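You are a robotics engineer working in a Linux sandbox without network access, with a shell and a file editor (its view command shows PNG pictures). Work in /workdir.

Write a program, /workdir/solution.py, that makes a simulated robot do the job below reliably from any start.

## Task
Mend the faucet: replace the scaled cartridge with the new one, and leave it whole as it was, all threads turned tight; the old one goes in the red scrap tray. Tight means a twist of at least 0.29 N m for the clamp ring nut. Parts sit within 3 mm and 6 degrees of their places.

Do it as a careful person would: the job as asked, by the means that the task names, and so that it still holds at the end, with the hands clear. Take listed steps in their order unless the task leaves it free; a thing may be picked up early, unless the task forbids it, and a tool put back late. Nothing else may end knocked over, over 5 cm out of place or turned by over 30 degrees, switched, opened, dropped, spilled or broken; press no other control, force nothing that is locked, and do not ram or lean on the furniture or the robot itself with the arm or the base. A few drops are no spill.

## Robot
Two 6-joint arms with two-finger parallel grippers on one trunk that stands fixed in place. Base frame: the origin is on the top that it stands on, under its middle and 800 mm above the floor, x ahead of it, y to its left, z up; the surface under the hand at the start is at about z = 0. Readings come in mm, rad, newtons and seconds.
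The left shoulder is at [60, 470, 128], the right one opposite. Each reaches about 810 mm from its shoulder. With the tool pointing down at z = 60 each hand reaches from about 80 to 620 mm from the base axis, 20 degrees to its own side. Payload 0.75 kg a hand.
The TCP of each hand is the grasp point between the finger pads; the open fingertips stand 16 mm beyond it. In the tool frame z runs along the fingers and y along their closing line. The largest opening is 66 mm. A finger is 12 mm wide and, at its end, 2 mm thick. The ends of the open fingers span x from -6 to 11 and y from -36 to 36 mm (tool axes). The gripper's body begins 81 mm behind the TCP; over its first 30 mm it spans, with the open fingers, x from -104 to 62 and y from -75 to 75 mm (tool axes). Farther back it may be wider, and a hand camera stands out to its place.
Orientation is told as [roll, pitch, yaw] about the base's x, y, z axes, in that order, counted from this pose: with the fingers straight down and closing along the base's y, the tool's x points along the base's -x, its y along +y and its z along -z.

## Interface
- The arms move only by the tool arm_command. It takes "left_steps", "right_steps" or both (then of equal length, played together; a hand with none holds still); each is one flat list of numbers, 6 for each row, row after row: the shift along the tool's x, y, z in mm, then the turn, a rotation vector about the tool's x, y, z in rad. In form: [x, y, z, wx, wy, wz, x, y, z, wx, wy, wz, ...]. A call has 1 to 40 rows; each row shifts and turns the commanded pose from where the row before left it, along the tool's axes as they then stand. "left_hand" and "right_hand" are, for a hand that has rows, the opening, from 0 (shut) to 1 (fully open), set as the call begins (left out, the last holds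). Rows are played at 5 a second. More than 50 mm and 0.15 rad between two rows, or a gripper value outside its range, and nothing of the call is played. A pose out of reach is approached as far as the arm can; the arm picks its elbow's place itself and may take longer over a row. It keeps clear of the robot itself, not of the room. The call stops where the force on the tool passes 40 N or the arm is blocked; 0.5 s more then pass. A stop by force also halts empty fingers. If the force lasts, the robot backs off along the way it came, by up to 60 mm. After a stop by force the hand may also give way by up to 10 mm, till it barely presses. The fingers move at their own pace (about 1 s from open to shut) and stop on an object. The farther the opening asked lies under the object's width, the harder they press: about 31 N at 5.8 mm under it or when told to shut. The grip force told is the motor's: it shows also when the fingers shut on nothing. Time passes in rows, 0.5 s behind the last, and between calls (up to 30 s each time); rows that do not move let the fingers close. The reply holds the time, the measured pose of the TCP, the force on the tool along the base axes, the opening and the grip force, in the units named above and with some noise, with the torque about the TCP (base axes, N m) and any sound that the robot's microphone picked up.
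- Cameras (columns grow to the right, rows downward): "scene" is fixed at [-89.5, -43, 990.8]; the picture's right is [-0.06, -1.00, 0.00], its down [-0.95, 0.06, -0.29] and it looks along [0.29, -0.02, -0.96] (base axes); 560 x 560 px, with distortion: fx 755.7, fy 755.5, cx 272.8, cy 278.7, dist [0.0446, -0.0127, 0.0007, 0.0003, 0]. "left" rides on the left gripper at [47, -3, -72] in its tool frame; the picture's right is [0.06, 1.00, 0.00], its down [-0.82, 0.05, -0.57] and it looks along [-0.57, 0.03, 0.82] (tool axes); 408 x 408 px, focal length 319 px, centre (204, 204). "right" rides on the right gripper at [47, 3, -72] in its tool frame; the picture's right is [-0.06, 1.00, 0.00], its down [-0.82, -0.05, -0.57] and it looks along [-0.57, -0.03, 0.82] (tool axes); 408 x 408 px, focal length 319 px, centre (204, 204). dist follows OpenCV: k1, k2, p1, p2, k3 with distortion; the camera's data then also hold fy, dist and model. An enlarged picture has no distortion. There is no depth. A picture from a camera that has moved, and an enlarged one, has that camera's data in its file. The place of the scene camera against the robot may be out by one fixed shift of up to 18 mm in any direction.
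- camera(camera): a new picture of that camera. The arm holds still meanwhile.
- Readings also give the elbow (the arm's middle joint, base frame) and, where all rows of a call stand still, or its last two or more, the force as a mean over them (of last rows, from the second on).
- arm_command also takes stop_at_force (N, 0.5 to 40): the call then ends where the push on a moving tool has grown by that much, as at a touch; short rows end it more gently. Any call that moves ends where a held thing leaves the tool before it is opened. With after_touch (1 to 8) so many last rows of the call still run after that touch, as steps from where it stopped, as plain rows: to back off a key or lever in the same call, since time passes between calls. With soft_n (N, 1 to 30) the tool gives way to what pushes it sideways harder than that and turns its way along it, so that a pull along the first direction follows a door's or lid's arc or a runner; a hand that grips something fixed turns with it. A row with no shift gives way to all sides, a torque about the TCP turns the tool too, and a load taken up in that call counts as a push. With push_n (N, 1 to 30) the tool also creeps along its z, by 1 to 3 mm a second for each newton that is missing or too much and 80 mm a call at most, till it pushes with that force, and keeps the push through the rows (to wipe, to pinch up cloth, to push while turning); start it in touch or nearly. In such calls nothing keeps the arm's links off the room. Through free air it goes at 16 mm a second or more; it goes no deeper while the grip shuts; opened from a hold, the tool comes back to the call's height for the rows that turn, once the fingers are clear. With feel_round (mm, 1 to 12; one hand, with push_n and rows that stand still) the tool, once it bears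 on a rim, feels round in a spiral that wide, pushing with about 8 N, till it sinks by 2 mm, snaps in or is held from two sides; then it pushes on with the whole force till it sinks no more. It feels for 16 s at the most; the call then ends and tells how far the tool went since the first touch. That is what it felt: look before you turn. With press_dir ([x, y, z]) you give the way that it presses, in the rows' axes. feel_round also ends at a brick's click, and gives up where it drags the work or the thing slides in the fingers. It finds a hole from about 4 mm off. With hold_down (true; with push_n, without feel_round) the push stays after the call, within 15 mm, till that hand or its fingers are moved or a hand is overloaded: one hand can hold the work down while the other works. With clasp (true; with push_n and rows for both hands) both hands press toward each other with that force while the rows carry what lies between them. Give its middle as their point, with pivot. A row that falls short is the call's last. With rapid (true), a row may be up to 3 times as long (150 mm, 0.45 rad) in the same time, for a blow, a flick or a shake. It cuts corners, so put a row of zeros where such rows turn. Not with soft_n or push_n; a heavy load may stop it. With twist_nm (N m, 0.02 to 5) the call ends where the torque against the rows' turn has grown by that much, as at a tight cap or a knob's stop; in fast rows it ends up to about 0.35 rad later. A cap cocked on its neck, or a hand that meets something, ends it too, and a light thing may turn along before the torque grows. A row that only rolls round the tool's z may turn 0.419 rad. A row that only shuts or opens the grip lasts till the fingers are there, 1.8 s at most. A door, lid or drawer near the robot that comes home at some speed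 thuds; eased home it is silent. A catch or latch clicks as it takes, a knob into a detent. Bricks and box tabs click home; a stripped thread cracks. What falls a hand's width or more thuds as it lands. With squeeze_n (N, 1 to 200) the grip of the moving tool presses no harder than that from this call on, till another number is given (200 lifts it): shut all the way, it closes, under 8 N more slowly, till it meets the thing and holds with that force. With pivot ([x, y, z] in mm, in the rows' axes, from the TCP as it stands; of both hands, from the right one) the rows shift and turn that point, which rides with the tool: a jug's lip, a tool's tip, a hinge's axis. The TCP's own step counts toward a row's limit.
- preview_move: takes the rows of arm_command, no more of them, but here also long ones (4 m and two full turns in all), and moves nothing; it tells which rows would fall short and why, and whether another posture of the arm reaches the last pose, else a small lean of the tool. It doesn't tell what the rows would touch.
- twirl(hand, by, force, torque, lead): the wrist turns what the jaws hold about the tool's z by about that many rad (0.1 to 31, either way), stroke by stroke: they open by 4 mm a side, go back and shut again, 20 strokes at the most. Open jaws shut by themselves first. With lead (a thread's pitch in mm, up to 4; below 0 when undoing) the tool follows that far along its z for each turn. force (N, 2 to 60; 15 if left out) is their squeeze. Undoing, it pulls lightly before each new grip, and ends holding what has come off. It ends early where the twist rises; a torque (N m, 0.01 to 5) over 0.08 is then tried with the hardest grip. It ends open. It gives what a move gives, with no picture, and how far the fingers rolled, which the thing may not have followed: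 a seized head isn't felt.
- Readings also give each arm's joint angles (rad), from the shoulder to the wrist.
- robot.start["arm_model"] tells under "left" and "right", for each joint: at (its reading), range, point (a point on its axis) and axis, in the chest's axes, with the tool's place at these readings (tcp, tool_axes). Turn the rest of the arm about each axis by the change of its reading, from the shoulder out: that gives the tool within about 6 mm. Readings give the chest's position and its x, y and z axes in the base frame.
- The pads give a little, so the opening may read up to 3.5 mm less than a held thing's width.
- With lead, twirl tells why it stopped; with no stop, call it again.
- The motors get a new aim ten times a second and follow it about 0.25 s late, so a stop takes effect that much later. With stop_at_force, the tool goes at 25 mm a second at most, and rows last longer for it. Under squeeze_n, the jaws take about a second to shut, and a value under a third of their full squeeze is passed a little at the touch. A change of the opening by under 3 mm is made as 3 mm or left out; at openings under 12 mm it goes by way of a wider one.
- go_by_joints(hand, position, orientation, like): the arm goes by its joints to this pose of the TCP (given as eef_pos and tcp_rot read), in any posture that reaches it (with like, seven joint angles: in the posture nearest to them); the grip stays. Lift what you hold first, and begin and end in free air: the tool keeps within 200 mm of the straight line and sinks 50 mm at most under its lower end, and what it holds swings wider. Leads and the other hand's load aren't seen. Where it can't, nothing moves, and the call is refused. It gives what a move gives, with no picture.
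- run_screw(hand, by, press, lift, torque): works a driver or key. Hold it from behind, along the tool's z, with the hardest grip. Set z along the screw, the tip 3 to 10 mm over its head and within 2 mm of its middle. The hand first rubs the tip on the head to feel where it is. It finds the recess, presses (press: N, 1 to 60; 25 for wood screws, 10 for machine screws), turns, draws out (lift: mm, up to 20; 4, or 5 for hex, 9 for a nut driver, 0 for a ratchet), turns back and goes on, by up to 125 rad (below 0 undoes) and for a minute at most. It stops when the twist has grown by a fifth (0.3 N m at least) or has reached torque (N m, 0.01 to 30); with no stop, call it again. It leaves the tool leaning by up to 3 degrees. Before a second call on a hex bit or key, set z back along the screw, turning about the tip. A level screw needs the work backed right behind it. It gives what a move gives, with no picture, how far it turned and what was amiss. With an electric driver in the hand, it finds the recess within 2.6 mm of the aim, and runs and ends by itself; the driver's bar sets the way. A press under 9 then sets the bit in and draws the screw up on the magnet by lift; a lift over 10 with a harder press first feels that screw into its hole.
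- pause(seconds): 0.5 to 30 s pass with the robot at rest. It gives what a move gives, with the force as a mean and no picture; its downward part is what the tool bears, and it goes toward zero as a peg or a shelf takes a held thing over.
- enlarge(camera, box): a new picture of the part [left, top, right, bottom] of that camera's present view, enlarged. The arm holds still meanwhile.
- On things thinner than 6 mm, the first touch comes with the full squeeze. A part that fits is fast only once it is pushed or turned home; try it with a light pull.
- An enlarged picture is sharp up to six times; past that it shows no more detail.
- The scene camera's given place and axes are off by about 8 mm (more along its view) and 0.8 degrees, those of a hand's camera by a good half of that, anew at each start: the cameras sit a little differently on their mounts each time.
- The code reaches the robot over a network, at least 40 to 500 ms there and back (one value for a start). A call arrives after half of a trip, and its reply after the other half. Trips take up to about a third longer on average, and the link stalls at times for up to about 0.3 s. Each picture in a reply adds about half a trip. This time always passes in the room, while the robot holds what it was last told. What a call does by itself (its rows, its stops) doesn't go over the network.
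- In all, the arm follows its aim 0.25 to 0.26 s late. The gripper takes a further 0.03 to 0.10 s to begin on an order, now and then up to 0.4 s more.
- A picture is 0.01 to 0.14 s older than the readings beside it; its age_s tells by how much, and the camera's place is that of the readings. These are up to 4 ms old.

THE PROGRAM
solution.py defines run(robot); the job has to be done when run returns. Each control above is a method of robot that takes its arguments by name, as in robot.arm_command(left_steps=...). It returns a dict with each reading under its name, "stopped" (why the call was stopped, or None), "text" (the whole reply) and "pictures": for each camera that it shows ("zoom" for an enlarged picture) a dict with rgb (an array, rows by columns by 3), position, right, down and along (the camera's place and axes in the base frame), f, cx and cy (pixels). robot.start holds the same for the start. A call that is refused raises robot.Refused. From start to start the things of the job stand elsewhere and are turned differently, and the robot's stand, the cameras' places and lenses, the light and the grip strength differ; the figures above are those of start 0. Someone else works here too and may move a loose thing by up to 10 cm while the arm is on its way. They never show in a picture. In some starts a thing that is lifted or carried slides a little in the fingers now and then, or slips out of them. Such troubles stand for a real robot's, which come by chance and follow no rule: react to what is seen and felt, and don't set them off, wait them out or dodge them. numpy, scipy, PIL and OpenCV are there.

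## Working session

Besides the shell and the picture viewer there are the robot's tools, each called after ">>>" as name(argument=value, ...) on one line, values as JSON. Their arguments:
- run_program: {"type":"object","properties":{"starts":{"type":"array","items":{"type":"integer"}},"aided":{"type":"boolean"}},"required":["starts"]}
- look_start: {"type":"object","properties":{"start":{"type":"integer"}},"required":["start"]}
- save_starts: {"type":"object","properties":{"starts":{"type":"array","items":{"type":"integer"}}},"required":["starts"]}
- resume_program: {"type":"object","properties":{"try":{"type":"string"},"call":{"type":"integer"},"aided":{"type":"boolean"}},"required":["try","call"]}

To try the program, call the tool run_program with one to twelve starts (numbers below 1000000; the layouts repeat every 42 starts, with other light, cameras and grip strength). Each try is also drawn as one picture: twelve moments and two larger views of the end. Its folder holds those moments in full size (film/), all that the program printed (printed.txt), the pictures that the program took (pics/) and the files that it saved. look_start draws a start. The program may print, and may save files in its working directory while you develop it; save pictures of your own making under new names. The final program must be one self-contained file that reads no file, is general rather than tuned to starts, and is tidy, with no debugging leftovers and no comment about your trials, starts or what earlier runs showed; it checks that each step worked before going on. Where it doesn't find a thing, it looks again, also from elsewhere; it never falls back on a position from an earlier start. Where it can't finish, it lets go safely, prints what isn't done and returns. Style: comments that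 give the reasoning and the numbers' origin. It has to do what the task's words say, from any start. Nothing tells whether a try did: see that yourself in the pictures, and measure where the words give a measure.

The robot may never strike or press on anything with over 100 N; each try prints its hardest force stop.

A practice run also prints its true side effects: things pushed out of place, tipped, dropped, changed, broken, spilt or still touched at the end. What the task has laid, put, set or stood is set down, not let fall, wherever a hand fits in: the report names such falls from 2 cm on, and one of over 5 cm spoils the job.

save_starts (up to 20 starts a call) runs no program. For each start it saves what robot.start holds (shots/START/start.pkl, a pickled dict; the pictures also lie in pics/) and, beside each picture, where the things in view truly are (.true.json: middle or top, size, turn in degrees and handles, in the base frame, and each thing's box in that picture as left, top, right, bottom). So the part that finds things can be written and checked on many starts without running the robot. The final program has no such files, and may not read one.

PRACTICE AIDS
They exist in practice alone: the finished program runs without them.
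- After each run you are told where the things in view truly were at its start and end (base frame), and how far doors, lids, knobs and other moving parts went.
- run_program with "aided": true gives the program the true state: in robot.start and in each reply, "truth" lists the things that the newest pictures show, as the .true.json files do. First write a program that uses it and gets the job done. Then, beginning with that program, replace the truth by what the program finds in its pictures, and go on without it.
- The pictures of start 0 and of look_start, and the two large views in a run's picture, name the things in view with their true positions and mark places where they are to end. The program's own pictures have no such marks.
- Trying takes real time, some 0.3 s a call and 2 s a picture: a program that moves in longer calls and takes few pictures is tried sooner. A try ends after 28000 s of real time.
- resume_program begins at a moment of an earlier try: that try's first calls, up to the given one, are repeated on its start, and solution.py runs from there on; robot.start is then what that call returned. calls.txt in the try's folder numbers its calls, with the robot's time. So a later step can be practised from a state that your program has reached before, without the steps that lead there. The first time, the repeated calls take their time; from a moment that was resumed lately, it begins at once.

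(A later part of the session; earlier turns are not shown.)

```bash
cd /workdir; ls; ls dev dev/src; wc -l dev/src/*.py; md5sum solution.py dev/solution_043.py; diff -r dev/src dev/src_v3 | head -120
```

```text
dev
pics
runs
shots
solution.py
start0
dev:
a.png
an1.py
an2.py
an3.py
an4.py
an5.py
an6.py
an7.py
an8.py
an9.py
askew.py
b.png
ba.py
base.py
build.py
cal.pkl
cfg.py
chk.py
common.py
d1.py
d2.py
drops.py
dry.py
e1.py
e2.py
e3.py
e4.py
e5.py
e6.py
ed.py
fits_clamp.pkl
fits_dome.pkl
fits_handle.pkl
fits_new.pkl
fits_scaled.pkl
fnd.py
g1.py
g_cart.png
g_dome.png
g_handle.png
g_nut.png
geo_cart.pkl
geo_dome.pkl
geo_handle.pkl
geo_nut.pkl
good.pkl
h2.py
harness.py
hook1.py
hy.py
hy2.py
hy3.py
hy4.py
hy5.py
hyp0.pkl
hyp1.pkl
lg.py
lib.py
lib1.py
m0.png
m1.py
mk.sh
mont.py
nut.py
o1.txt
o2.txt
p2.py
p3.py
pl.py
pl0.txt
pl1.txt
pl2.py
pl3.py
plot.py
q.py
q1.py
q2.py
q3.py
q4.py
q5.py
q6.py
q7.py
sh.py
solution_038.py
solution_041.py
solution_043.py
sp.py
sp2.py
sp3.py
src
src_v1
src_v2
src_v3
summ.py
t1.py
t10.py
t11.py
t12.py
t2.py
t3.py
t4.py
t5.py
t6.py
t7.py
t8.py
t9.py
tr.sh
tr1.py
tr2.py
trayck.py
trayck2.py
trk.pkl
v.py
vis0.py
x.py

dev/src:
10_geom.py
20_picture.py
30_board.py
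35_things.py
37_matching.py
40_model.py
50_arm.py
55_workplace.py
60_job.py
   140 dev/src/10_geom.py
   113 dev/src/20_picture.py
   179 dev/src/30_board.py
   218 dev/src/35_things.py
   156 dev/src/37_matching.py
   220 dev/src/40_model.py
   265 dev/src/50_arm.py
   514 dev/src/55_workplace.py
   377 dev/src/60_job.py
  2182 total
9df4e27895fb7e7e1760560c1dcd6deb  solution.py
470edd5c16a36025bf21cd6931165406  dev/solution_043.py
diff -r dev/src/10_geom.py dev/src_v3/10_geom.py
65,69d64
< def is_near(a, b, distance, angle):
<     step = gap(a, b)
<     return norm(step[:3]) < distance and norm(step[3:]) < angle
< 
< 
diff -r dev/src/35_things.py dev/src_v3/35_things.py
203,204c203
<     # Off its rest it leans over the hub's rim onto the end of the lever. By its centre of mass, it
<     # tips upright from a roll of 60 degrees; set on its hub with the lever raised, it rolls on its side.
---
>     # Off its rest it leans over the hub's rim onto the end of the lever.
206c205
<                 rolled(42, -42) + pitched(-22.5, -45), [tipped(-90)[i] for i in (1, -1, 0)])
---
>                 rolled(42, -42) + pitched(-22.5, -45, -56), rolled(90, -90) + pitched(177))
diff -r dev/src/55_workplace.py dev/src_v3/55_workplace.py
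268c268,269
<             failures = sum(is_near(start @ plan.grasp, other, 6, 0.1) for other in self.failed)
---
>             steps = [gap(start @ plan.grasp, other) for other in self.failed]
>             failures = sum(norm(step[:3]) < 6 and norm(step[3:]) < 0.1 for step in steps)
290c291
<     def detour(self, part, targets, mounting, past):
---
>     def detour(self, part, targets, mounting):
293,294c294
<         A hand at the table can turn a part by about 90 degrees, so it may take several of them.
<         Going back to one of the part's past poses would gain nothing."""
---
>         A hand at the table can turn a part by about 90 degrees, so it may take several of them."""
302,304c302
<             spots = (spot for spot in self.spots(part, postures)
<                      if not any(is_near(spot, other, 25, 0.4) for other in past))
<             for plan in self.plans(part, part.pose, spots, part in self.mounted):
---
>             for plan in self.plans(part, part.pose, self.spots(part, postures), part in self.mounted):
diff -r dev/src/60_job.py dev/src_v3/60_job.py
100d99
<         past = []
108,109c107
<             past.append(part.pose)
<             plan = direct or self.detour(part, targets, mounting, past)
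---
>             plan = direct or self.detour(part, targets, mounting)
```

```bash
cd /workdir; cat dev/src/10_geom.py dev/src/35_things.py
```

```text
"""Mends the faucet: handle, dome cover and clamp ring nut come off, the scaled cartridge goes in
the scrap tray, the new one goes in, and nut, dome cover and handle go back on.

The arms are soft and their readings are degrees out, while the parts fit with about a millimetre
of play. So each arm first calibrates itself on the work board's edges. Parts are found by matching
their shapes to the edges in the pictures, and are looked at again before they are taken and before
they are put on. A part that has slipped or has been moved is searched for, and stood up if it lies.
"""
import collections
import contextlib
import functools
import itertools
import math

import cv2
import numpy as np
from scipy.spatial import ConvexHull
from scipy.spatial.transform import Rotation

# Units: mm, rad, N. Unless said otherwise, places are in the BENCH frame: its origin is on the
# table under the faucet's axis, z is up and the spout points along -y.

inv = np.linalg.inv
norm = np.linalg.norm
UP = np.array([0.0, 0.0, 1.0])
TOOL_DOWN = np.diag([-1.0, 1.0, -1.0])      # the tool's axes at roll = pitch = yaw = 0


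class Mishap(Exception):
    """A step that did not work this time; the text says what was seen or felt."""


def turn(vector):
    return cv2.Rodrigues(np.asarray(vector, float))[0]


def turn_vector(matrix):
    return Rotation.from_matrix(matrix).as_rotvec()


def pose(axes, place):
    result = np.eye(4)
    result[:3, :3], result[:3, 3] = axes, place
    return result


def flat_pose(x, y, yaw=0.0, z=0.0):
    return pose(turn([0, 0, yaw]), [x, y, z])


def down_pose(x, y, z, yaw):
    """The tool with its fingers straight down; at yaw 0 they close along y."""
    return pose(turn([0, 0, yaw]) @ TOOL_DOWN, [x, y, z])


def nudged(start, step):
    """A pose shifted by step[:3] and turned about its own origin by step[3:], in outer axes."""
    return pose(turn(step[3:]) @ start[:3, :3], start[:3, 3] + step[:3])


def shifted(start, x=0.0, y=0.0, z=0.0):
    return pose(start[:3, :3], start[:3, 3] + [x, y, z])


def is_near(a, b, distance, angle):
    step = gap(a, b)
    return norm(step[:3]) < distance and norm(step[3:]) < angle


def gap(goal, start):
    """The step that nudges start into goal."""
    return np.r_[goal[:3, 3] - start[:3, 3], turn_vector(goal[:3, :3] @ start[:3, :3].T)]


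def apply(frame, points):
    return np.asarray(points, float) @ frame[:3, :3].T + frame[:3, 3]


def unit(vectors):
    return vectors / (norm(vectors, axis=-1, keepdims=True) + 1e-12)


def wrap(angle, period=2 * math.pi):
    return (angle + period / 2) % period - period / 2


def heading(frame):
    """The yaw of a frame, read from its y axis, which an upright part and the tool share."""
    return math.atan2(-frame[0, 1], frame[1, 1])


def bearing(frame):
    """The yaw of a part, read from its x axis, which stays level when it tips or lies."""
    return math.atan2(frame[1, 0], frame[0, 0])


def tilt_of(frame):
    return math.acos(np.clip(frame[2, 2], -1, 1))


def ring(radius, z, count=24):
    angles = np.arange(count) * 2 * math.pi / count
    return np.c_[radius * np.cos(angles), radius * np.sin(angles), np.full(count, float(z))]


def cylinder(radius, bottom, top):
    return np.vstack([ring(radius, bottom), ring(radius, top)])


def box(xs, ys, zs):
    return np.array([[x, y, z] for x in xs for y in ys for z in zs], float)


def sphere(count):
    """Unit vectors, spread evenly by steps of the golden angle."""
    z, angles = (np.arange(count) + 0.5) / count * 2 - 1, np.arange(count) * math.pi * (3 - 5 ** 0.5)
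    return np.c_[np.sqrt(1 - z * z) * np.cos(angles), np.sqrt(1 - z * z) * np.sin(angles), z]


def convex(points):
    return points[ConvexHull(points).vertices]


def lathe(*profile, count=24):
    """The rings of a turned shape, each from its radius and height."""
    return [ring(radius, z, count) for radius, z in profile]


def prism(*profile):
    """The rings of a square-cut shape, each from its half width, half depth and height."""
    return [np.array([[x, y, z], [-x, y, z], [-x, -y, z], [x, -y, z]], float) for x, y, z in profile]


def bar(*profile):
    """The rings of an arm that runs along -y, each from its y, half width, bottom and top."""
    rings = [np.array([[x, y, low], [x, y, high], [-x, y, high], [-x, y, low]], float)
             for y, x, low, high in profile]
    return rings + [np.tile(rings[-1].mean(0), (4, 1))]


# ---------------------------------------------------------------------------------------------
# The things of the job
# ---------------------------------------------------------------------------------------------

PAD = np.array([3.3, 0.0, 8.0])     # the middle of the fingers' contact, in the tool's frame
LOOKS = sphere(200)                 # the directions that a thing is sketched from


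class Body:
    """Something that takes up room: convex solids, given by their corners, and a pose."""

    def __init__(self, solids, where=None):
        self.solids, self.pose = solids, where
        self.lost = where is None       # while it is, a pose only tells where it was last seen
        self.planes = [np.unique(ConvexHull(solid).equations.round(4), axis=0) for solid in solids]

    def covers(self):
        return [apply(self.pose, solid) for solid in self.solids]

    def lift(self, points, radii):
        """How far each ball must rise to be over the body; -inf where it passes beside it."""
        needed, radii = np.full(points.shape[:-1], -np.inf), np.broadcast_to(radii, points.shape[:-1])
        for planes, corners in zip(self.planes, self.covers()):
            outside = np.maximum(corners.min(0) - points, points - corners.max(0))[..., :2].max(-1)
            near = outside < radii
            normals = planes[:, :3] @ self.pose[:3, :3].T
            depths = radii[near][:, None] - (points[near] - self.pose[:3, 3]) @ normals.T - planes[:, 3]
            steps = depths / np.where(np.abs(normals[:, 2]) < 1e-6, 1e-6, normals[:, 2])
            roof = normals[:, 2] > -1e-6
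            leave, enter = steps[:, roof].min(1), steps[:, ~roof].max(1)
            needed[near] = np.maximum(needed[near], np.where(leave > enter, leave, -np.inf))
        return needed

    def outside(self, points):
        """About how far each point, given in the body's own frame, is outside it; below 0 inside."""
        return np.min([(points @ planes[:, :3].T + planes[:, 3]).max(1) for planes in self.planes], 0)

    def distance(self, points):
        return self.outside(apply(inv(self.pose), points))

    def hides(self, points, eye):
        points, eye = apply(inv(self.pose), points), apply(inv(self.pose), eye)
        hidden = np.zeros(len(points), bool)
        for planes in self.planes:
            near, far = (end @ planes[:, :3].T + planes[:, 3] + 0.5 for end in (points, eye))
            shares = near / (near - far + 1e-9)
            enter = np.where(near > far, shares, 0).max(1, initial=0)
            leave = np.where(near > far, 1, shares).min(1, initial=1)
            hidden |= enter < leave
        return hidden


class Thing(Body):
    """A body that the cameras know by its edges. Its origin is the middle of its foot, z its axis.

    Its surface is given as shells, each a list of rings that run anticlockwise and follow one
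    another up the outside. Flat shells are marks on it."""

    def __init__(self, name, shells, solids):
        super().__init__(solids)
        self.name, self.corners = name, np.vstack(solids)
        self.middle = (self.corners.min(0) + self.corners.max(0)) / 2
        self.faces = np.vstack([np.stack([a, np.roll(a, -1, 0), np.roll(b, -1, 0), b], 1)
                                for shell in shells for a, b in zip(shell, shell[1:])])
        self.normals = unit(np.cross(self.faces[:, 2] - self.faces[:, 0], self.faces[:, 3] - self.faces[:, 1]))
        sides = collections.defaultdict(list)
        for index, face in enumerate(self.faces.round(3).tolist()):
            for a, b in zip(face, face[1:] + face[:1]):
                if a != b:
                    sides[tuple(min(a, b) + max(a, b))].append(index)
        pieces = []
        for ends, faces in sides.items():       # in pieces of about 3 mm
            a, b = np.reshape(ends, (2, 3))
            count = max(1, round(norm(b - a) / 3))
            pieces += [np.r_[a + (b - a) * (i + 0.5) / count, (b - a) / count, faces[0], faces[-1]]
                       for i in range(count)]
        self.pieces, self.sides = np.array(pieces)[:, :6].reshape(-1, 2, 3), np.array(pieces)[:, 6:].astype(int)
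        self.sharp = (self.normals[self.sides].prod(1).sum(1) < 0.85) | (self.sides[:, 0] == self.sides[:, 1])

    def centre(self):
        return apply(self.pose, self.middle)

    def edges(self, eye):
        """The pieces (middle and length vector) of the outline and the creases that face an eye."""
        heights = ((eye - self.faces[:, 0]) * self.normals).sum(1)
        front = heights > 0
        facing = front[self.sides].sum(1)
        pieces = self.pieces[(facing == 1) | (self.sharp & (facing == 2))]
        corners, rays = self.faces[front] - eye, pieces[:, 0] - eye
        hidden = rays @ self.normals[front].T + heights[front] < -0.35
        for walls in np.cross(np.roll(corners, -1, 1), corners).transpose(1, 2, 0):
            hidden &= rays @ walls >= 0
        return pieces[~hidden.any(1)]


# A way to grip: the point between the pads, the opening that it reads, and the closing line in
# the part's frame, where None stands for any line across the part's axis. A hold that is good for
# work on the faucet also tells how far the hand may then lean off the part's axis.
Hold = collections.namedtuple("Hold", "point width line lean", defaults=[-1])
LEANS = np.arange(-16, 16) * math.pi / 16


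class Part(Thing):
    """A part of the faucet; its lever or lug points along its -y.

    seat is the height of its foot when it is home, and attitudes are the ways that it may lie
    after a fall. It is set down in the posture `upright`; from the `rightings` it tips into that
    by itself, and the `reposes` are the ones between, for a part that is upside down."""

    def __init__(self, name, shells, marks, seat, holds, attitudes, upright, rightings, reposes):
        super().__init__(name, shells + marks, [convex(np.vstack(shell)) for shell in shells])
        self.seat, self.holds, self.attitudes = seat, holds, attitudes
        self.upright, self.rightings, self.reposes = upright, rightings, reposes
        self.bulk = np.vstack([solid.mean(0) + (solid[::step] - solid.mean(0)) * [share, share, 1]
                               for solid in self.solids for share, step in ((1, 1), (0.55, 3), (0.1, 7))])

    def sketches(self):
        """For each of the LOOKS, 48 pieces spread evenly over the edges that it shows."""
        sketches = []
        for look in LOOKS:
            pieces = self.edges(self.middle + 200 * look)
            run = np.cumsum(norm(np.cross(pieces[:, 1], look), axis=1))
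            sketches.append(pieces[np.searchsorted(run, (np.arange(48) + 0.5) / 48 * run[-1])])
        return np.array(sketches) - [self.middle, np.zeros(3)]

    def resting(self, axes, point):
        """The pose with these axes that stands on a point of the ground with its middle over it."""
        return pose(axes, point - axes @ self.middle * [1, 1, 0] - UP * (self.corners @ axes[2]).min())

    def grasps(self, where, mounting):
        """The tool's poses in the part's frame that come from above it, and the openings they read."""
        level = math.atan2(where[2, 0], -where[2, 1]) if abs(where[2, 2]) < 0.99 else 0.0
        for point, width, line, most in self.holds:
            lines = ring(1, 0, 12) @ turn([0, 0, -level]) if line is None else np.outer([1, -1], line)
            hand = hand_shape(width + 23)       # its balls stand 7 mm proud of the pads, and a lug 4 mm
            for line, lean in itertools.product(lines, LEANS[np.abs(LEANS) <= most] if mounting else LEANS):
                along = -UP if line[2] == 0 else np.array([1.0, 0, 0])
                axes = np.column_stack([np.cross(line, along), line, along]) @ turn([0, lean, 0])
                grasp = pose(axes, point - axes @ PAD)
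                if (is_from_above(where @ grasp)
                        and (self.outside(apply(grasp, hand[:, :3])) > hand[:, 3]).all()):
                    yield grasp, width


def is_from_above(tool):
    """The hand leans by 70 degrees at most, and its fingers are side by side rather than stacked."""
    return tool[2, 2] < -0.34 and abs(tool[2, 1]) < 0.76


def pitched(*degrees):
    """Postures turned about x; a positive angle lowers the lever or the lug."""
    return [turn([math.radians(angle), 0, 0]) for angle in degrees]


def rolled(*degrees):
    return [turn([0, math.radians(angle), 0]) for angle in degrees]


def tipped(*degrees):
    """Postures of a round part, tipped toward any of its sides."""
    return [pitch @ turn([0, 0, spin]) for pitch in pitched(*degrees) for spin in np.radians(range(0, 360, 30))]


def every_tilt(count):
    return np.array([turn(unit(np.cross(UP, axis)) * math.acos(axis[2])) for axis in sphere(count)])


# All sizes are fitted to the parts' edges in pictures; heights and widths agree with touch.

def make_cartridge(name):
    shells = [lathe((0, 0), (17.6, 0), (17.6, 44), (0, 44)), lathe((11.2, 44), (11.2, 53.8), (0, 53.8)),
              prism((4.5, 4.5, 53.8), (4.5, 4.5, 73.5), (0, 0, 73.5)),
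              bar((-17.2, 3.6, 26.5, 36), (-20.9, 3.6, 26.5, 36))]
    holds = [Hold(UP * 65, 8, line, 0.4) for line in ([1, 0, 0], [0, 1, 0])]
    holds += [Hold(UP * z, 34, None) for z in (28, 14, 38)]
    return Part(name, shells, [], 61, holds, every_tilt(300), np.eye(3), [], tipped(90))


def make_nut():
    shells = [lathe((24.7, 0), (24.9, 21.8), (11.8, 21.8), (11.8, 20.8), (22.5, 20.8), (22.5, 0), (24.7, 0))]
    holds = [Hold(UP * 12, 48.2, None, 0), Hold(UP * 11, 20.5, [0, 0, 1])]
    return Part("clamp ring nut", shells, [], 87, holds, every_tilt(150),
                np.eye(3), tipped(22.5, 34), tipped(90))


def make_dome():
    shells = [lathe((28, 0), (28, 25.5), (13.6, 35.8), (13.6, 33), (25.5, 25.7), (25.5, 0), (28, 0))]
    return Part("dome cover", shells, [], 84, [Hold(UP * 13, 53.5, None, 0)], every_tilt(150),
                np.eye(3), tipped(22.5, 34), tipped(90))


def make_handle():
    shells = [lathe((0, 0), (17.9, 0), (17.9, 17.8), (15.1, 21.5), (0, 21.5)),
              bar((-16, 9.3, 9.3, 18.4), (-83, 8, 20.5, 26.4))]
    socket = prism((0, 0, -0.1), (4.4, 4.4, -0.1))
    dots = [[rim + [x, 0, 0] for rim in lathe((3.1, 21.6), (0, 21.6), count=8)] for x in (-5, 5)]
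    holds = [Hold(UP * 12, 35, [1, 0, 0], 0), Hold(UP * 12, 35, None)]
    holds += [Hold(np.array([0, y, z]), width, line) for y, z in ((-34, 16.5), (-55, 19.5))
              for width, line in ((15.5, [1, 0, 0]), (7, [0, 0, 1]))]
    attitudes = [turn([0, 0, yaw]) @ pitch @ roll for yaw in np.radians(range(0, 360, 10))
                 for pitch in pitched(-14, 0, 16, 33) for roll in rolled(*range(0, 360, 30))]
    # Off its rest it leans over the hub's rim onto the end of the lever. By its centre of mass, it
    # tips upright from a roll of 60 degrees; set on its hub with the lever raised, it rolls on its side.
    return Part("handle", shells, [socket] + dots, 122, holds, np.array(attitudes), pitched(16.5)[0],
                rolled(42, -42) + pitched(-22.5, -45), [tipped(-90)[i] for i in (1, -1, 0)])


def make_tray():
    walls = [box((x - 2, x + 2), (-55, 55), (0, 28)) for x in (-48, 48)]
    walls += [box((-50, 50), (y - 2, y + 2), (0, 28)) for y in (-53, 53)]
    shell = prism((47, 52, 0), (49.8, 54.8, 28.6), (47.9, 52.9, 28.6), (47.3, 52.3, 3), (0, 0, 3))
    return Thing("scrap tray", [shell], walls)


TRAY_FLOOR = 4.0
```

```bash
cd /workdir; cat dev/src/55_workplace.py
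```

```text
# ---------------------------------------------------------------------------------------------
# The workplace: what stands where, and the ways of the hands through it
# ---------------------------------------------------------------------------------------------

# Table and board are drawn low, since fingertips may come closer to them than to other things.
SURFACES = [box((-700, 700), (-900, 900), (-50, -4)), box(BOARD_X, BOARD_Y, (0, BOARD_TOP - 4))]
# The leaflet leans behind the board; beside it and past the board's ends stand other people's things.
CLUTTER = [np.vstack([box([186], (-250, 250), [0]), box([380], (-250, 250), (0, 265))]),
           box((205, 600), (250, 900), (0, 150)), box((205, 600), (-900, -250), (0, 150)),
           box((0, 205), (400, 900), (0, 150)), box((0, 205), (-900, -400), (0, 150))]
LEVER_REST = box((95, 125), (-107, -99), (BOARD_TOP, 26))       # a block on the board
HANDLE_AT_REST = flat_pose(110, -30, 0, BOARD_TOP)              # there the handle lies level
# The robot's camera pole and the feet and shoulders of its arms, in the base frame.
POLE = [cylinder(50, 0, 55), cylinder(37, 55, 95), np.vstack([ring(17, 95), ring(24, 700) - [180, 0, 0]])]
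POLE += [solid + [60, y, 0] for y in (-470, 470) for solid in (cylinder(105, 0, 60), cylinder(58, 60, 220))]

# Places (x, y toward the arm's own side, z, yaw from its natural one) for calibrating an arm:
# spread in yaw to tell the camera's mount from the wrist's offsets, and high while it is rough.
VIEWPOINTS = [(0, 70, 215, 0), (-20, 30, 205, 0.9), (20, 30, 205, -0.9), (0, 0, 195, 2.2), (0, 0, 195, -2.2),
              (60, 130, 150, 0.3), (0, 30, 185, 0)]

TURNS = np.radians([0, 30, -30, 60, -60, 90, -90, 120, -120, 150, -150, 180])      # least first
CLEARANCE = 20.0    # over things on the way; a load may have slid 15 mm down in the fingers
SPARE = 14.0        # of the reach, left over in a plan, since things never go quite as planned

Plan = collections.namedtuple("Plan", "arm grasp width opening target")


def opened(width, gaps=11.0):
    """An opening that leaves a gap on either side of a part."""
    return min(FULL_OPENING, width + 2 * gaps)


def first(items):
    return next(iter(items), None)


class Workplace:
    """Keeps track of the things on the table, and moves the hands without touching them."""

    def __init__(self, robot):
        self.robot = robot
        self.arms = [Arm(robot, "left"), Arm(robot, "right")]
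        # The faucet's origin is on the table: it is the bench frame, unless someone moves it.
        self.faucet, self.tray = Body([PLATE] + BODY, np.eye(4)), make_tray()
        self.handle, self.dome, self.nut = make_handle(), make_dome(), make_nut()
        self.old, self.new = make_cartridge("scaled cartridge"), make_cartridge("new cartridge")
        self.things = [self.faucet, self.tray, self.handle, self.dome, self.nut, self.old, self.new]
        self.mounted = [self.old, self.nut, self.dome, self.handle]
        for part in self.mounted:
            part.pose, part.lost = self.seat_of(part), False
        self.surfaces, self.rest = Body(SURFACES, np.eye(4)), Body([LEVER_REST], np.eye(4))
        self.clutter, self.pole = Body(CLUTTER, np.eye(4)), Body(POLE)
        self.failed = []        # the tool's poses for the grips that were tried since the last good one

    def seat_of(self, part):
        return shifted(self.faucet.pose, z=part.seat)

    def holder(self, part):
        return first(arm for arm in self.arms if arm.load is part)

    def known(self, *others):
        return [thing for thing in self.things if not thing.lost and thing not in others]

    def obstacles(self, *others):
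        """A lost thing counts where it was last seen: what fell may lie anywhere under that place."""
        placed = [thing for thing in self.things if thing.pose is not None and thing not in others]
        return [self.surfaces, self.rest, self.clutter, self.pole] + placed

    def is_over_faucet(self, part, where):
        off_axis = norm((where - self.faucet.pose)[:2, 3])
        return off_axis < 12 and where[2, 3] > part.seat - 5 and tilt_of(where) < 0.6

    def around(self, part, where):
        """What the hand must keep off with a part there. On the faucet, the others are inside it."""
        return self.obstacles(part, *self.mounted * bool(self.is_over_faucet(part, where)))

    def level(self, point):
        """The height of whatever a thing would stand on there."""
        supports = [(self.tray, (-46, 46), (-51, 51), BOARD_TOP + TRAY_FLOOR),
                    (self.faucet, PLATE_X, PLATE_Y, PLATE_TOP), (self.surfaces, BOARD_X, BOARD_Y, BOARD_TOP)]
        for body, xs, ys, height in supports:
            if not body.lost:
                x, y, _ = apply(inv(body.pose), point)
                if xs[0] < x < xs[1] and ys[0] < y < ys[1]:
                    return height
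        return 0.0

    # Setting up

    def park(self, arm):
        """Takes a hand to the side, out of the other's way and the scene camera's view."""
        if not arm.parked:
            aside = down_pose(260, 430 * arm.sign, 290, -arm.sign * math.pi / 2)
            if arm.model is not None:
                self.go(arm, inv(arm.model.bench()) @ aside)
                aside = arm.chain.forward(arm.q)
            arm.jump(aside)
            arm.parked = True

    def find_board(self):
        """The bench frame in the base frame, as the scene camera or else a hand's camera has it."""
        for arm in self.arms:
            self.park(arm)
        for arm in [None] + self.arms:
            if arm is not None:
                arm.jump(down_pose(230, 150 * arm.sign, 320, -arm.sign * math.pi / 2))
                arm.parked = False
            found = find_bench(photograph(self.robot, "scene" if arm is None else arm.side))
            if arm is not None:
                self.park(arm)
            if found is not None and found[1] > 100:
                return found[0]
        raise Mishap("the work board is not in view")

    def calibrate(self, arm, bench):
        arm.model = model = Calibration(arm.chain, arm.mount, bench)
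        for x, y, z, yaw in VIEWPOINTS:
            goals = (down_pose(x, arm.sign * (y + aside), z, arm.sign * (yaw - math.pi / 2))
                     for aside in range(0, 400, 20))
            goal = first(goal for goal in goals if arm.reaches(goal, SPARE))
            if goal is None:
                raise Mishap("the board is out of the %s arm's reach" % arm.side)
            self.travel(arm, goal)
            model.add_rough(arm.view(WHOLE_FAUCET))
            if len(model.views) == 3:
                model.find_fingers()
        model.refine((12, 6))
        model.find_fingers()
        model.refine((4, 3, 3))
        if model.misfit() > 0.3:
            raise Mishap("the %s camera's pictures do not agree with one another" % arm.side)

    # Ways

    def is_clear(self, tool, opening, bodies, margin=4.0):
        balls = hand_shape(opening)
        return all(body.lift(apply(tool, balls[:, :3]), balls[:, 3] + margin).max() <= 0 for body in bodies)

    def hover(self, arm, tool, bodies, spare=0.0):
        """From 55 mm back, or else up, the open fingers are clear of a part and the camera sees it."""
        return first(hover for hover in (tool @ pose(np.eye(3), [0, 0, -55]), shifted(tool, z=55))
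                     if arm.reaches(hover, spare) and self.is_clear(hover, FULL_OPENING, bodies))

    def route(self, arm, start, q, goal, shape, load, spare=0.0):
        """Joint angles up from start, across just over everything, and down to goal; or None.

        A load is carried low. An empty hand keeps over the height of a cartridge, in case one
        stands where it is not known to. The way bends aside where the arm cannot reach high enough."""
        end = arm.solve(goal)
        if end is None:
            return None
        chord = goal[:3, 3] - start[:3, 3]
        length = norm(chord[:2])
        shares = np.linspace(0, 1, int(max(length / 14, np.abs(end - q).max() / 0.12)) + 2)
        # The wrist turns evenly, so it never has to pass the end of its range.
        axes = np.array([arm.model.tool(q + share * (end - q))[:3, :3] for share in shares])
        offsets = shape[:, :3] @ axes.transpose(0, 2, 1)
        floors = (120, 0) if load is None and length > 40 else (0,)
        for floor, bend in itertools.product(floors, (0, 70, -70, 140, -140) if length > 40 else (0,)):
            places = start[:3, 3] + np.outer(shares, chord)
            places += np.outer(np.sin(math.pi * shares) * bend, unit(np.cross(chord, UP)))
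            balls = places[:, None] + offsets
            lifts = [body.lift(balls, shape[:, 3] + (4 if body is self.pole else CLEARANCE)).max(1)
                     for body in self.obstacles(load)]
            heights = np.maximum(places[:, 2] + np.maximum(np.max(lifts, 0), 0), floor)
            # No dips, and slopes of at most 1.5, since the soft arm cuts corners.
            heights = np.minimum(np.maximum.accumulate(heights), np.maximum.accumulate(heights[::-1])[::-1])
            apart = np.maximum(np.abs(shares[:, None] - shares) - shares[1], 0) * max(length, 14 * len(shares))
            places[:, 2] = (heights - 1.5 * apart).max(1)
            stops = [start] + [pose(*stop) for stop in zip(axes, places)] + [goal]
            path = [q]
            for here, there in zip(stops, stops[1:]):
                leg = arm.line(here, there, path[-1], 12.0 if here is start or there is goal else 30.0, spare)
                if leg is None or np.abs(leg[0] - path[-1]).max() > 0.6:
                    break
                path += leg
            else:
                return path[1:]
        return None

    def way(self, arm, goal):
        """A route from where the arm is: direct, or else with a stop to turn in the open air."""
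        start, shape = arm.tool(), arm.shape()
        detours = [[pose(end[:3, :3], [x, y * arm.sign, 190]) for end in (start, goal)]
                   for x, y in ((10, 110), (-40, 200))]
        for stops in [[]] + detours:
            path = [arm.q]
            for here, there in zip([start] + stops, stops + [goal]):
                leg = self.route(arm, here, path[-1], there, shape, arm.load)
                if leg is None:
                    break
                path += leg
            else:
                return path[1:]
        return None

    def go(self, arm, goal):
        path = self.way(arm, goal)
        if path is None:
            raise Mishap("the %s arm has no way to where it should go" % arm.side)
        arm.follow(path)

    def travel(self, arm, goal):
        """Goes somewhere over the table, with the other hand out of the way."""
        for other in self.arms:
            if other is not arm:
                self.park(other)
        self.go(arm, goal)

    def spots(self, part, postures):
        """Poses for a part on free places of the board: roomy ones first, then those near the faucet."""
        corners = part.corners - part.middle
        size = max([norm(corners @ axes[:2].T, axis=1).max() for axes in postures], default=0)
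        grid = box(np.arange(BOARD_X[0] + size + 15, BOARD_X[1] - size - 15, 20),
                   np.arange(BOARD_Y[0] + size + 15, BOARD_Y[1] - size - 15, 20), [BOARD_TOP])
        bodies = self.known(part) + [self.rest]
        if part is not self.handle:
            bodies.append(Body(self.handle.solids, HANDLE_AT_REST))
        room = np.sum([np.all([np.isinf(body.lift(grid, size + space)) for body in bodies], 0)
                       for space in (12, 28, 45)], 0)
        shoulders = apply(self.pole.pose, [arm.chain.shoulder for arm in self.arms])
        nearer = shoulders[int(norm(shoulders[1]) < norm(shoulders[0]) - 30)]   # the left has more room
        stretch = np.maximum(norm(grid - nearer, axis=1) - 490, 0)
        prices = norm(grid - self.faucet.pose[:3, 3], axis=1) - 70 * room + 3 * stretch
        prices[room == 0] = np.inf
        for _ in range(12):
            if np.isinf(prices.min()):
                return
            place = grid[prices.argmin()]
            prices[norm(grid - place, axis=1) < 60] = np.inf
            for axes, yaw in itertools.product(postures, TURNS):
                yield part.resting(turn([0, 0, bearing(part.pose) + yaw]) @ axes, place)

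    def ways_to_take(self, part, start, mounting):
        """Plans without a target, each with its joint angles. Only where roomy grasps are
        scarce may the fingers open less widely and brush what is next to the part."""
        bodies, reached = self.around(part, start), []
        for (grasp, width), arm in itertools.product(part.grasps(start, mounting), self.arms):
            q = arm.solve(start @ grasp, None, SPARE)
            if q is not None and self.hover(arm, start @ grasp, bodies, SPARE) is not None:
                reached.append((arm, grasp, width, q))
        for gaps, margin in ((11, 4), (7, 0), (6, -2)):
            ways = [(Plan(arm, grasp, width, opened(width, gaps), None), q) for arm, grasp, width, q in reached
                    if self.is_clear(start @ grasp, opened(width, gaps), bodies, margin)]
            if len(ways) >= 4 or mounting:
                break
        return ways

    def plans(self, part, start, targets, mounting):
        """The easiest arm and grasp for taking a part from start to each target that has one."""
        holder = self.holder(part) if start is part.pose else None
        if holder is None:
            spare, ways = SPARE, self.ways_to_take(part, start, mounting)
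        else:
            spare, ways = SPARE / 3, [(Plan(holder, inv(holder.grasp), holder.width, None, None), holder.q)]

        def price(plan, q, target):
            tool = target @ plan.grasp
            end = plan.arm.solve(tool, None, spare) if is_from_above(tool) else None
            if end is None:
                return np.inf
            # Held far from its middle, a part swings; and a finger under it is in its way when it is let go.
            swing = norm(apply(plan.grasp, PAD) - part.bulk.mean(0)) / 15
            # What kept a grip from working, such as the robot's guard round its body, may well do so again.
            failures = sum(is_near(start @ plan.grasp, other, 6, 0.1) for other in self.failed)
            return plan.arm.effort(q) + plan.arm.effort(end) + swing + 5 * abs(tool[2, 1]) + 3 * failures

        def works(plan, q, target):
            arm, tool, bodies = plan.arm, target @ plan.grasp, self.around(part, target)
            if (not self.is_clear(tool, opened(plan.width), bodies)
                    or self.hover(arm, tool, bodies, spare) is None):
                return False
            shape = loaded_shape(plan.width, part, inv(plan.grasp))
            if not self.route(arm, start @ plan.grasp, q, tool, shape, part, spare):
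                return False
            # The way to the part matters only if this is the next thing to be done.
            return (holder is not None or start is not part.pose
                    or self.way(arm, self.hover(arm, start @ plan.grasp, self.around(part, start))))

        for target in targets:
            prices = [price(plan, q, target) for plan, q in ways]
            plan = first(ways[i][0] for i in np.argsort(prices)
                         if prices[i] < np.inf and works(*ways[i], target))
            if plan is not None:
                yield plan._replace(target=target)

    def detour(self, part, targets, mounting, past):
        """A plan that sets a part down nearer to what is needed, where no one grasp gets it there.

        A hand at the table can turn a part by about 90 degrees, so it may take several of them.
        Going back to one of the part's past poses would gain nothing."""
        def righted():
            return self.spots(part, [part.upright] + part.rightings)

        as_it_is = turn([0, 0, -bearing(part.pose)]) @ part.pose[:3, :3]
        stages = [([part.upright], targets, mounting), (part.rightings, None, False),
                  (part.reposes, righted, False), ([as_it_is], None, False)]
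        for postures, onward, onward_mounting in stages:
            spots = (spot for spot in self.spots(part, postures)
                     if not any(is_near(spot, other, 25, 0.4) for other in past))
            for plan in self.plans(part, part.pose, spots, part in self.mounted):
                if onward is None or first(self.plans(part, plan.target, onward(), onward_mounting)):
                    return plan
        raise Mishap("no arm can take the %s where it should go" % part.name)

    # Looking

    def covers(self, *others):
        return [solid for body in self.known(*others) + [self.rest] for solid in body.covers()]

    def sight(self, picture, thing):
        return Sight(picture, self.known(thing) + [self.rest, self.pole])

    def overview(self):
        """A picture from the scene camera, set by the board's edges."""
        for arm in self.arms:
            self.park(arm)
        picture = photograph(self.robot, "scene")
        picture.pose = self.pole.pose @ picture.pose
        spread = np.array([25, 25, 20, 0.03, 0.03, 0.03])
        rough_align(picture, self.covers(self.faucet) + BODY, spread)
        align(picture, self.covers(self.faucet) + BODY, spread)
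        picture.hide_robot()
        return picture

    def look_from(self, arm, goals):
        """A free hand's picture from the first of some poses that it can get to, or None."""
        for goal in goals if arm.load is None else ():
            if (arm.reaches(goal, SPARE) and self.is_clear(shifted(goal, z=-10), FULL_OPENING, self.obstacles())
                    and self.way(arm, goal)):
                self.travel(arm, goal)
                return arm.view().picture
        return None

    def survey(self, near):
        """Pictures of the whole work area: from the scene camera, and then from the hands, nearest first."""
        yield self.overview()
        places = box((-130, 40), (-260, -130, 0, 130, 260), [210])
        for x, y, z in places[np.argsort(norm(places - near, axis=1))]:
            for arm in self.arms:
                picture = self.look_from(arm, [down_pose(x, y + 60 * arm.sign, z, -arm.sign * math.pi / 2)])
                if picture is not None:
                    yield picture
                    break

    def look_around(self, point):
        """Pictures of a point from three or four sides. The camera stands 47 mm ahead of the TCP
        and 72 mm over it; looking back at a slope of 0.55, it sees just past the fingertips."""
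        pictures = []
        for arm in sorted(self.arms, key=lambda arm: norm(apply(self.pole.pose, arm.chain.shoulder) - point)):
            for yaw in (2.2, 0.75, -0.75, -2.2) if len(pictures) < 3 else ():
                picture = self.look_from(arm, (down_pose(*point[:2], z, yaw - arm.sign * math.pi / 2)
                                               @ pose(np.eye(3), [0.55 * (z - point[2] + 72) - 47, 0, 0])
                                               for z in (125, 160, 190, 220) if z > point[2] + 70))
                pictures += [picture] * (picture is not None)
        return pictures

    def cubes(self, near, reach):
        """Where a part may have come to rest: on the ground, or up on something."""
        steps = np.arange(-reach, reach + 1, CUBE)
        cubes = box(near[0] + steps, near[1] + steps, np.arange(11, 140, CUBE))
        cubes = cubes[((cubes > TABLE.min(0)) & (cubes < TABLE.max(0)))[:, :2].all(1)]
        return cubes[(cubes[:, 2] < CUBE) | (np.min([body.distance(cubes) for body in self.known()], 0) < 18)]

    def is_possible(self, part, where):
        """Whether a part has room there. On the faucet's axis, the parts go into one another."""
        core = apply(where, np.vstack([(solid[::3] + solid.mean(0)) / 2 for solid in part.solids]))
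        return all(np.mean(body.distance(core) < -1.5) < 0.15 for body in self.around(part, where)
                   if body is not self.faucet or not self.is_over_faucet(part, where))

    def looks_right(self, part, sights, where):
        """The cartridges have one shape, but the new one is blue and the scaled one brown."""
        body, blues = apply(where, cylinder(15, 15, 40)), []
        for picture in (sight.picture for sight in sights):
            facing = body[np.argsort(norm(body - picture.pose[:3, 3], axis=1))[:16]]
            blues.append(np.median(picture.lookup(picture.blue, picture.project(facing))))
        return part not in (self.old, self.new) or (np.median(blues) > 0.2) == (part is self.new)

    def identify(self, part, sights, near, reach):
        """The best match for a part within reach of a point."""
        possible = functools.partial(self.is_possible, part)
        rough = filter(possible, hunt(part, sights, self.cubes(near, reach)))
        matches = [fit_pose(part, sights, where) for where in itertools.islice(rough, 40)]
        matches.sort(key=lambda match: -match.weight)
        matches = [match for match in matches if possible(match.pose)][:6]
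        if part in (self.old, self.new):        # the hunt passes over the lug
            spins = [flat_pose(0, 0, yaw) for yaw in np.radians(range(0, 360, 10))]
            spun = [best(judge(part, sights, match.pose @ spin) for spin in spins) for match in matches]
            matches = [fit_pose(part, sights, match.pose) for match in spun]
        return best(match for match in matches if self.looks_right(part, sights, match.pose))

    def inspect(self, part, near, reach):
        """Looks for a part from all round a point, and once more round the part if it lies aside."""
        sights, aim = [], near
        for _ in range(2):
            sights += [self.sight(picture, part) for picture in self.look_around(aim)]
            match = self.identify(part, sights, near, reach)
            if match.quality < FAIR or norm(apply(match.pose, part.middle) - aim) < 35:
                break
            aim = apply(match.pose, part.middle)
        return match

    def spot(self, picture):
        """The two places where a picture shows the most edges on what should be bare ground."""
        known = self.covers() + self.clutter.covers() + self.pole.covers()
        known += [apply(self.pole.pose, limb) for arm in self.arms if arm.parked for limb in arm.limbs()]
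        unknown = picture.outline([TABLE]) > picture.outline(known, 3)
        rim = cv2.morphologyEx(picture.outline([BOARD]), cv2.MORPH_GRADIENT, np.ones((13, 13), np.uint8))
        edges = Sight(picture, []).lines.max(0) ** 2 * (unknown > rim)
        size = 18 * picture.f / picture.pose[2, 3]
        busy = blur(edges.astype(np.float32), size) * size
        peaks = np.argwhere((busy > 0.5) & (busy == cv2.dilate(busy, np.ones((int(3 * size),) * 2, np.uint8))))
        return picture.at_height(peaks[np.argsort(-busy[tuple(peaks.T)])[:2], ::-1], 30)

    def hints(self, part):
        """Where to look for a lost part, and how far round: first where it was last seen."""
        near, tried = np.zeros(3), []
        if part.pose is not None:
            near = np.minimum(part.centre(), [np.inf, np.inf, 50])
            tried.append(near)
            yield near, 72
        for picture in self.survey(near):
            for place in self.spot(picture):
                if all(norm((place - other)[:2]) > 40 for other in tried):
                    tried.append(place)
                    yield place, 48

    def search(self, part):
        """Finds a part in whatever way it lies. A faint match is taken only if there is no good one."""
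        part.lost, matches = True, [best([])]
        for near, reach in self.hints(part):
            matches.append(self.inspect(part, near, reach))
            if matches[-1].quality > GOOD or matches[-1].weight > AMPLE:
                break
        _, quality, where = max(matches, key=lambda match: match.quality)
        if quality < FAIR:
            raise Mishap("the %s is nowhere to be seen" % part.name)
        level = self.level(where[:3, 3])
        if tilt_of(where) < 0.06 and abs(where[2, 3] - level) < 2.5:        # it stands flat
            where = flat_pose(where[0, 3], where[1, 3], heading(where), level)
        part.pose, part.lost = where, False

    def search_tray(self):
        for picture in self.survey(np.zeros(3) if self.tray.pose is None else self.tray.centre()):
            votes = np.where(picture.warm > 0.55, 1.0, -1.0)        # red
            found = find_slab(picture, votes, self.tray.corners, flat_pose(40, 0), 340)
            if found is not None:
                # The tray is nearly square, so its colour alone may have it a quarter turn out.
                starts = [found @ flat_pose(0, 0, yaw, BOARD_TOP) for yaw in (0, math.pi / 2)]
                sights, reaches = [self.sight(picture, self.tray)], (12, 12, 8, 6, 4, 3, 2, 1)
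                matches = [fit_pose(self.tray, sights, start, 2 * ON_THE_FLAT, reaches) for start in starts]
                self.tray.pose = best(matches).pose
                if self.confirm(self.tray, picture):
                    return
        raise Mishap("the scrap tray is nowhere to be seen")

    def confirm(self, thing, picture):
        """Corrects a resting thing's pose by a picture. Returns whether it is still there."""
        shows_no_turn = thing in (self.nut, self.dome) and tilt_of(thing.pose) < 0.1
        freedoms = ON_THE_FLAT[:2] if shows_no_turn else ON_THE_FLAT
        match = fit_pose(thing, [self.sight(picture, thing)], thing.pose, freedoms)
        thing.lost = match.quality < FAIR
        if not thing.lost:
            thing.pose = match.pose
        return not thing.lost

    def move_faucet(self, where):
        for part in self.mounted:
            part.pose = where @ inv(self.faucet.pose) @ part.pose
        self.faucet.pose = where

    def fit_faucet(self, picture, reaches=(10, 4, 3)):
        """Corrects the faucet's pose by its plate's edges. Returns whether enough of them fit."""
        camera, before = picture.pose, self.faucet.pose
        covers = [apply(inv(before), solid) for solid in self.covers(self.faucet)] + BODY
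        picture.pose = inv(before) @ camera
        fitting = align(picture, covers, np.array([2, 2, 1e-3, 1e-6, 1e-6, 0.02]), reaches, with_rim=False)
        in_view = edges_in_view(picture, covers, with_rim=False)[0]
        found, picture.pose = camera @ inv(picture.pose), camera
        # The long edges would still fit after a shift along them, so the ends are counted apart.
        ends = [(np.abs(points[:, 0]) < PLATE_X[1] - 4).sum() for points in (fitting, in_view)]
        if len(fitting) < max(15, 0.65 * len(in_view)) or ends[0] < 0.3 * ends[1] - 1:
            return False
        self.move_faucet(flat_pose(found[0, 3], found[1, 3], heading(found)))
        return True

    def confirm_faucet(self, picture):
        """The faucet stands loose, so it is checked before each step on it. Returns whether it stayed."""
        before = self.faucet.pose
        if self.fit_faucet(picture):
            return norm(gap(self.faucet.pose, before)[:3]) < 8
        for picture in self.survey(before[:3, 3]):
            votes = np.where(picture.blue > picture.board_blue - 0.28, -1.0, picture.light < 110)    # dark grey
            found = find_slab(picture, votes, PLATE, before, 130)
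            if found is not None:
                self.move_faucet(found)
                if self.fit_faucet(picture, (30, 15, 6, 3)):
                    return False
                self.move_faucet(before)
        raise Mishap("the faucet is nowhere to be seen")

    def confirm_grasp(self, arm, picture):
        """Finds how the part sits in the fingers: between the pads it can slide and swing."""
        part, tool, sights = arm.load, arm.tool(), [self.sight(picture, arm.load)]
        x, y, z = tool[:3, :3].T
        freedoms = np.array([np.r_[2 * x, 0, 0, 0], np.r_[2 * z, 0, 0, 0], np.r_[0, 0, 0, 0.03 * y]])
        match = best(fit_pose(part, sights, shifted(part.pose, z=rise), freedoms) for rise in range(8, -25, -4))
        if part is self.handle:         # its round hub can roll there as well
            match = fit_turn(part, sights, match.pose, freedoms)
        if match.quality > FAIR:
            part.pose, arm.grasp = match.pose, inv(tool) @ match.pose
```

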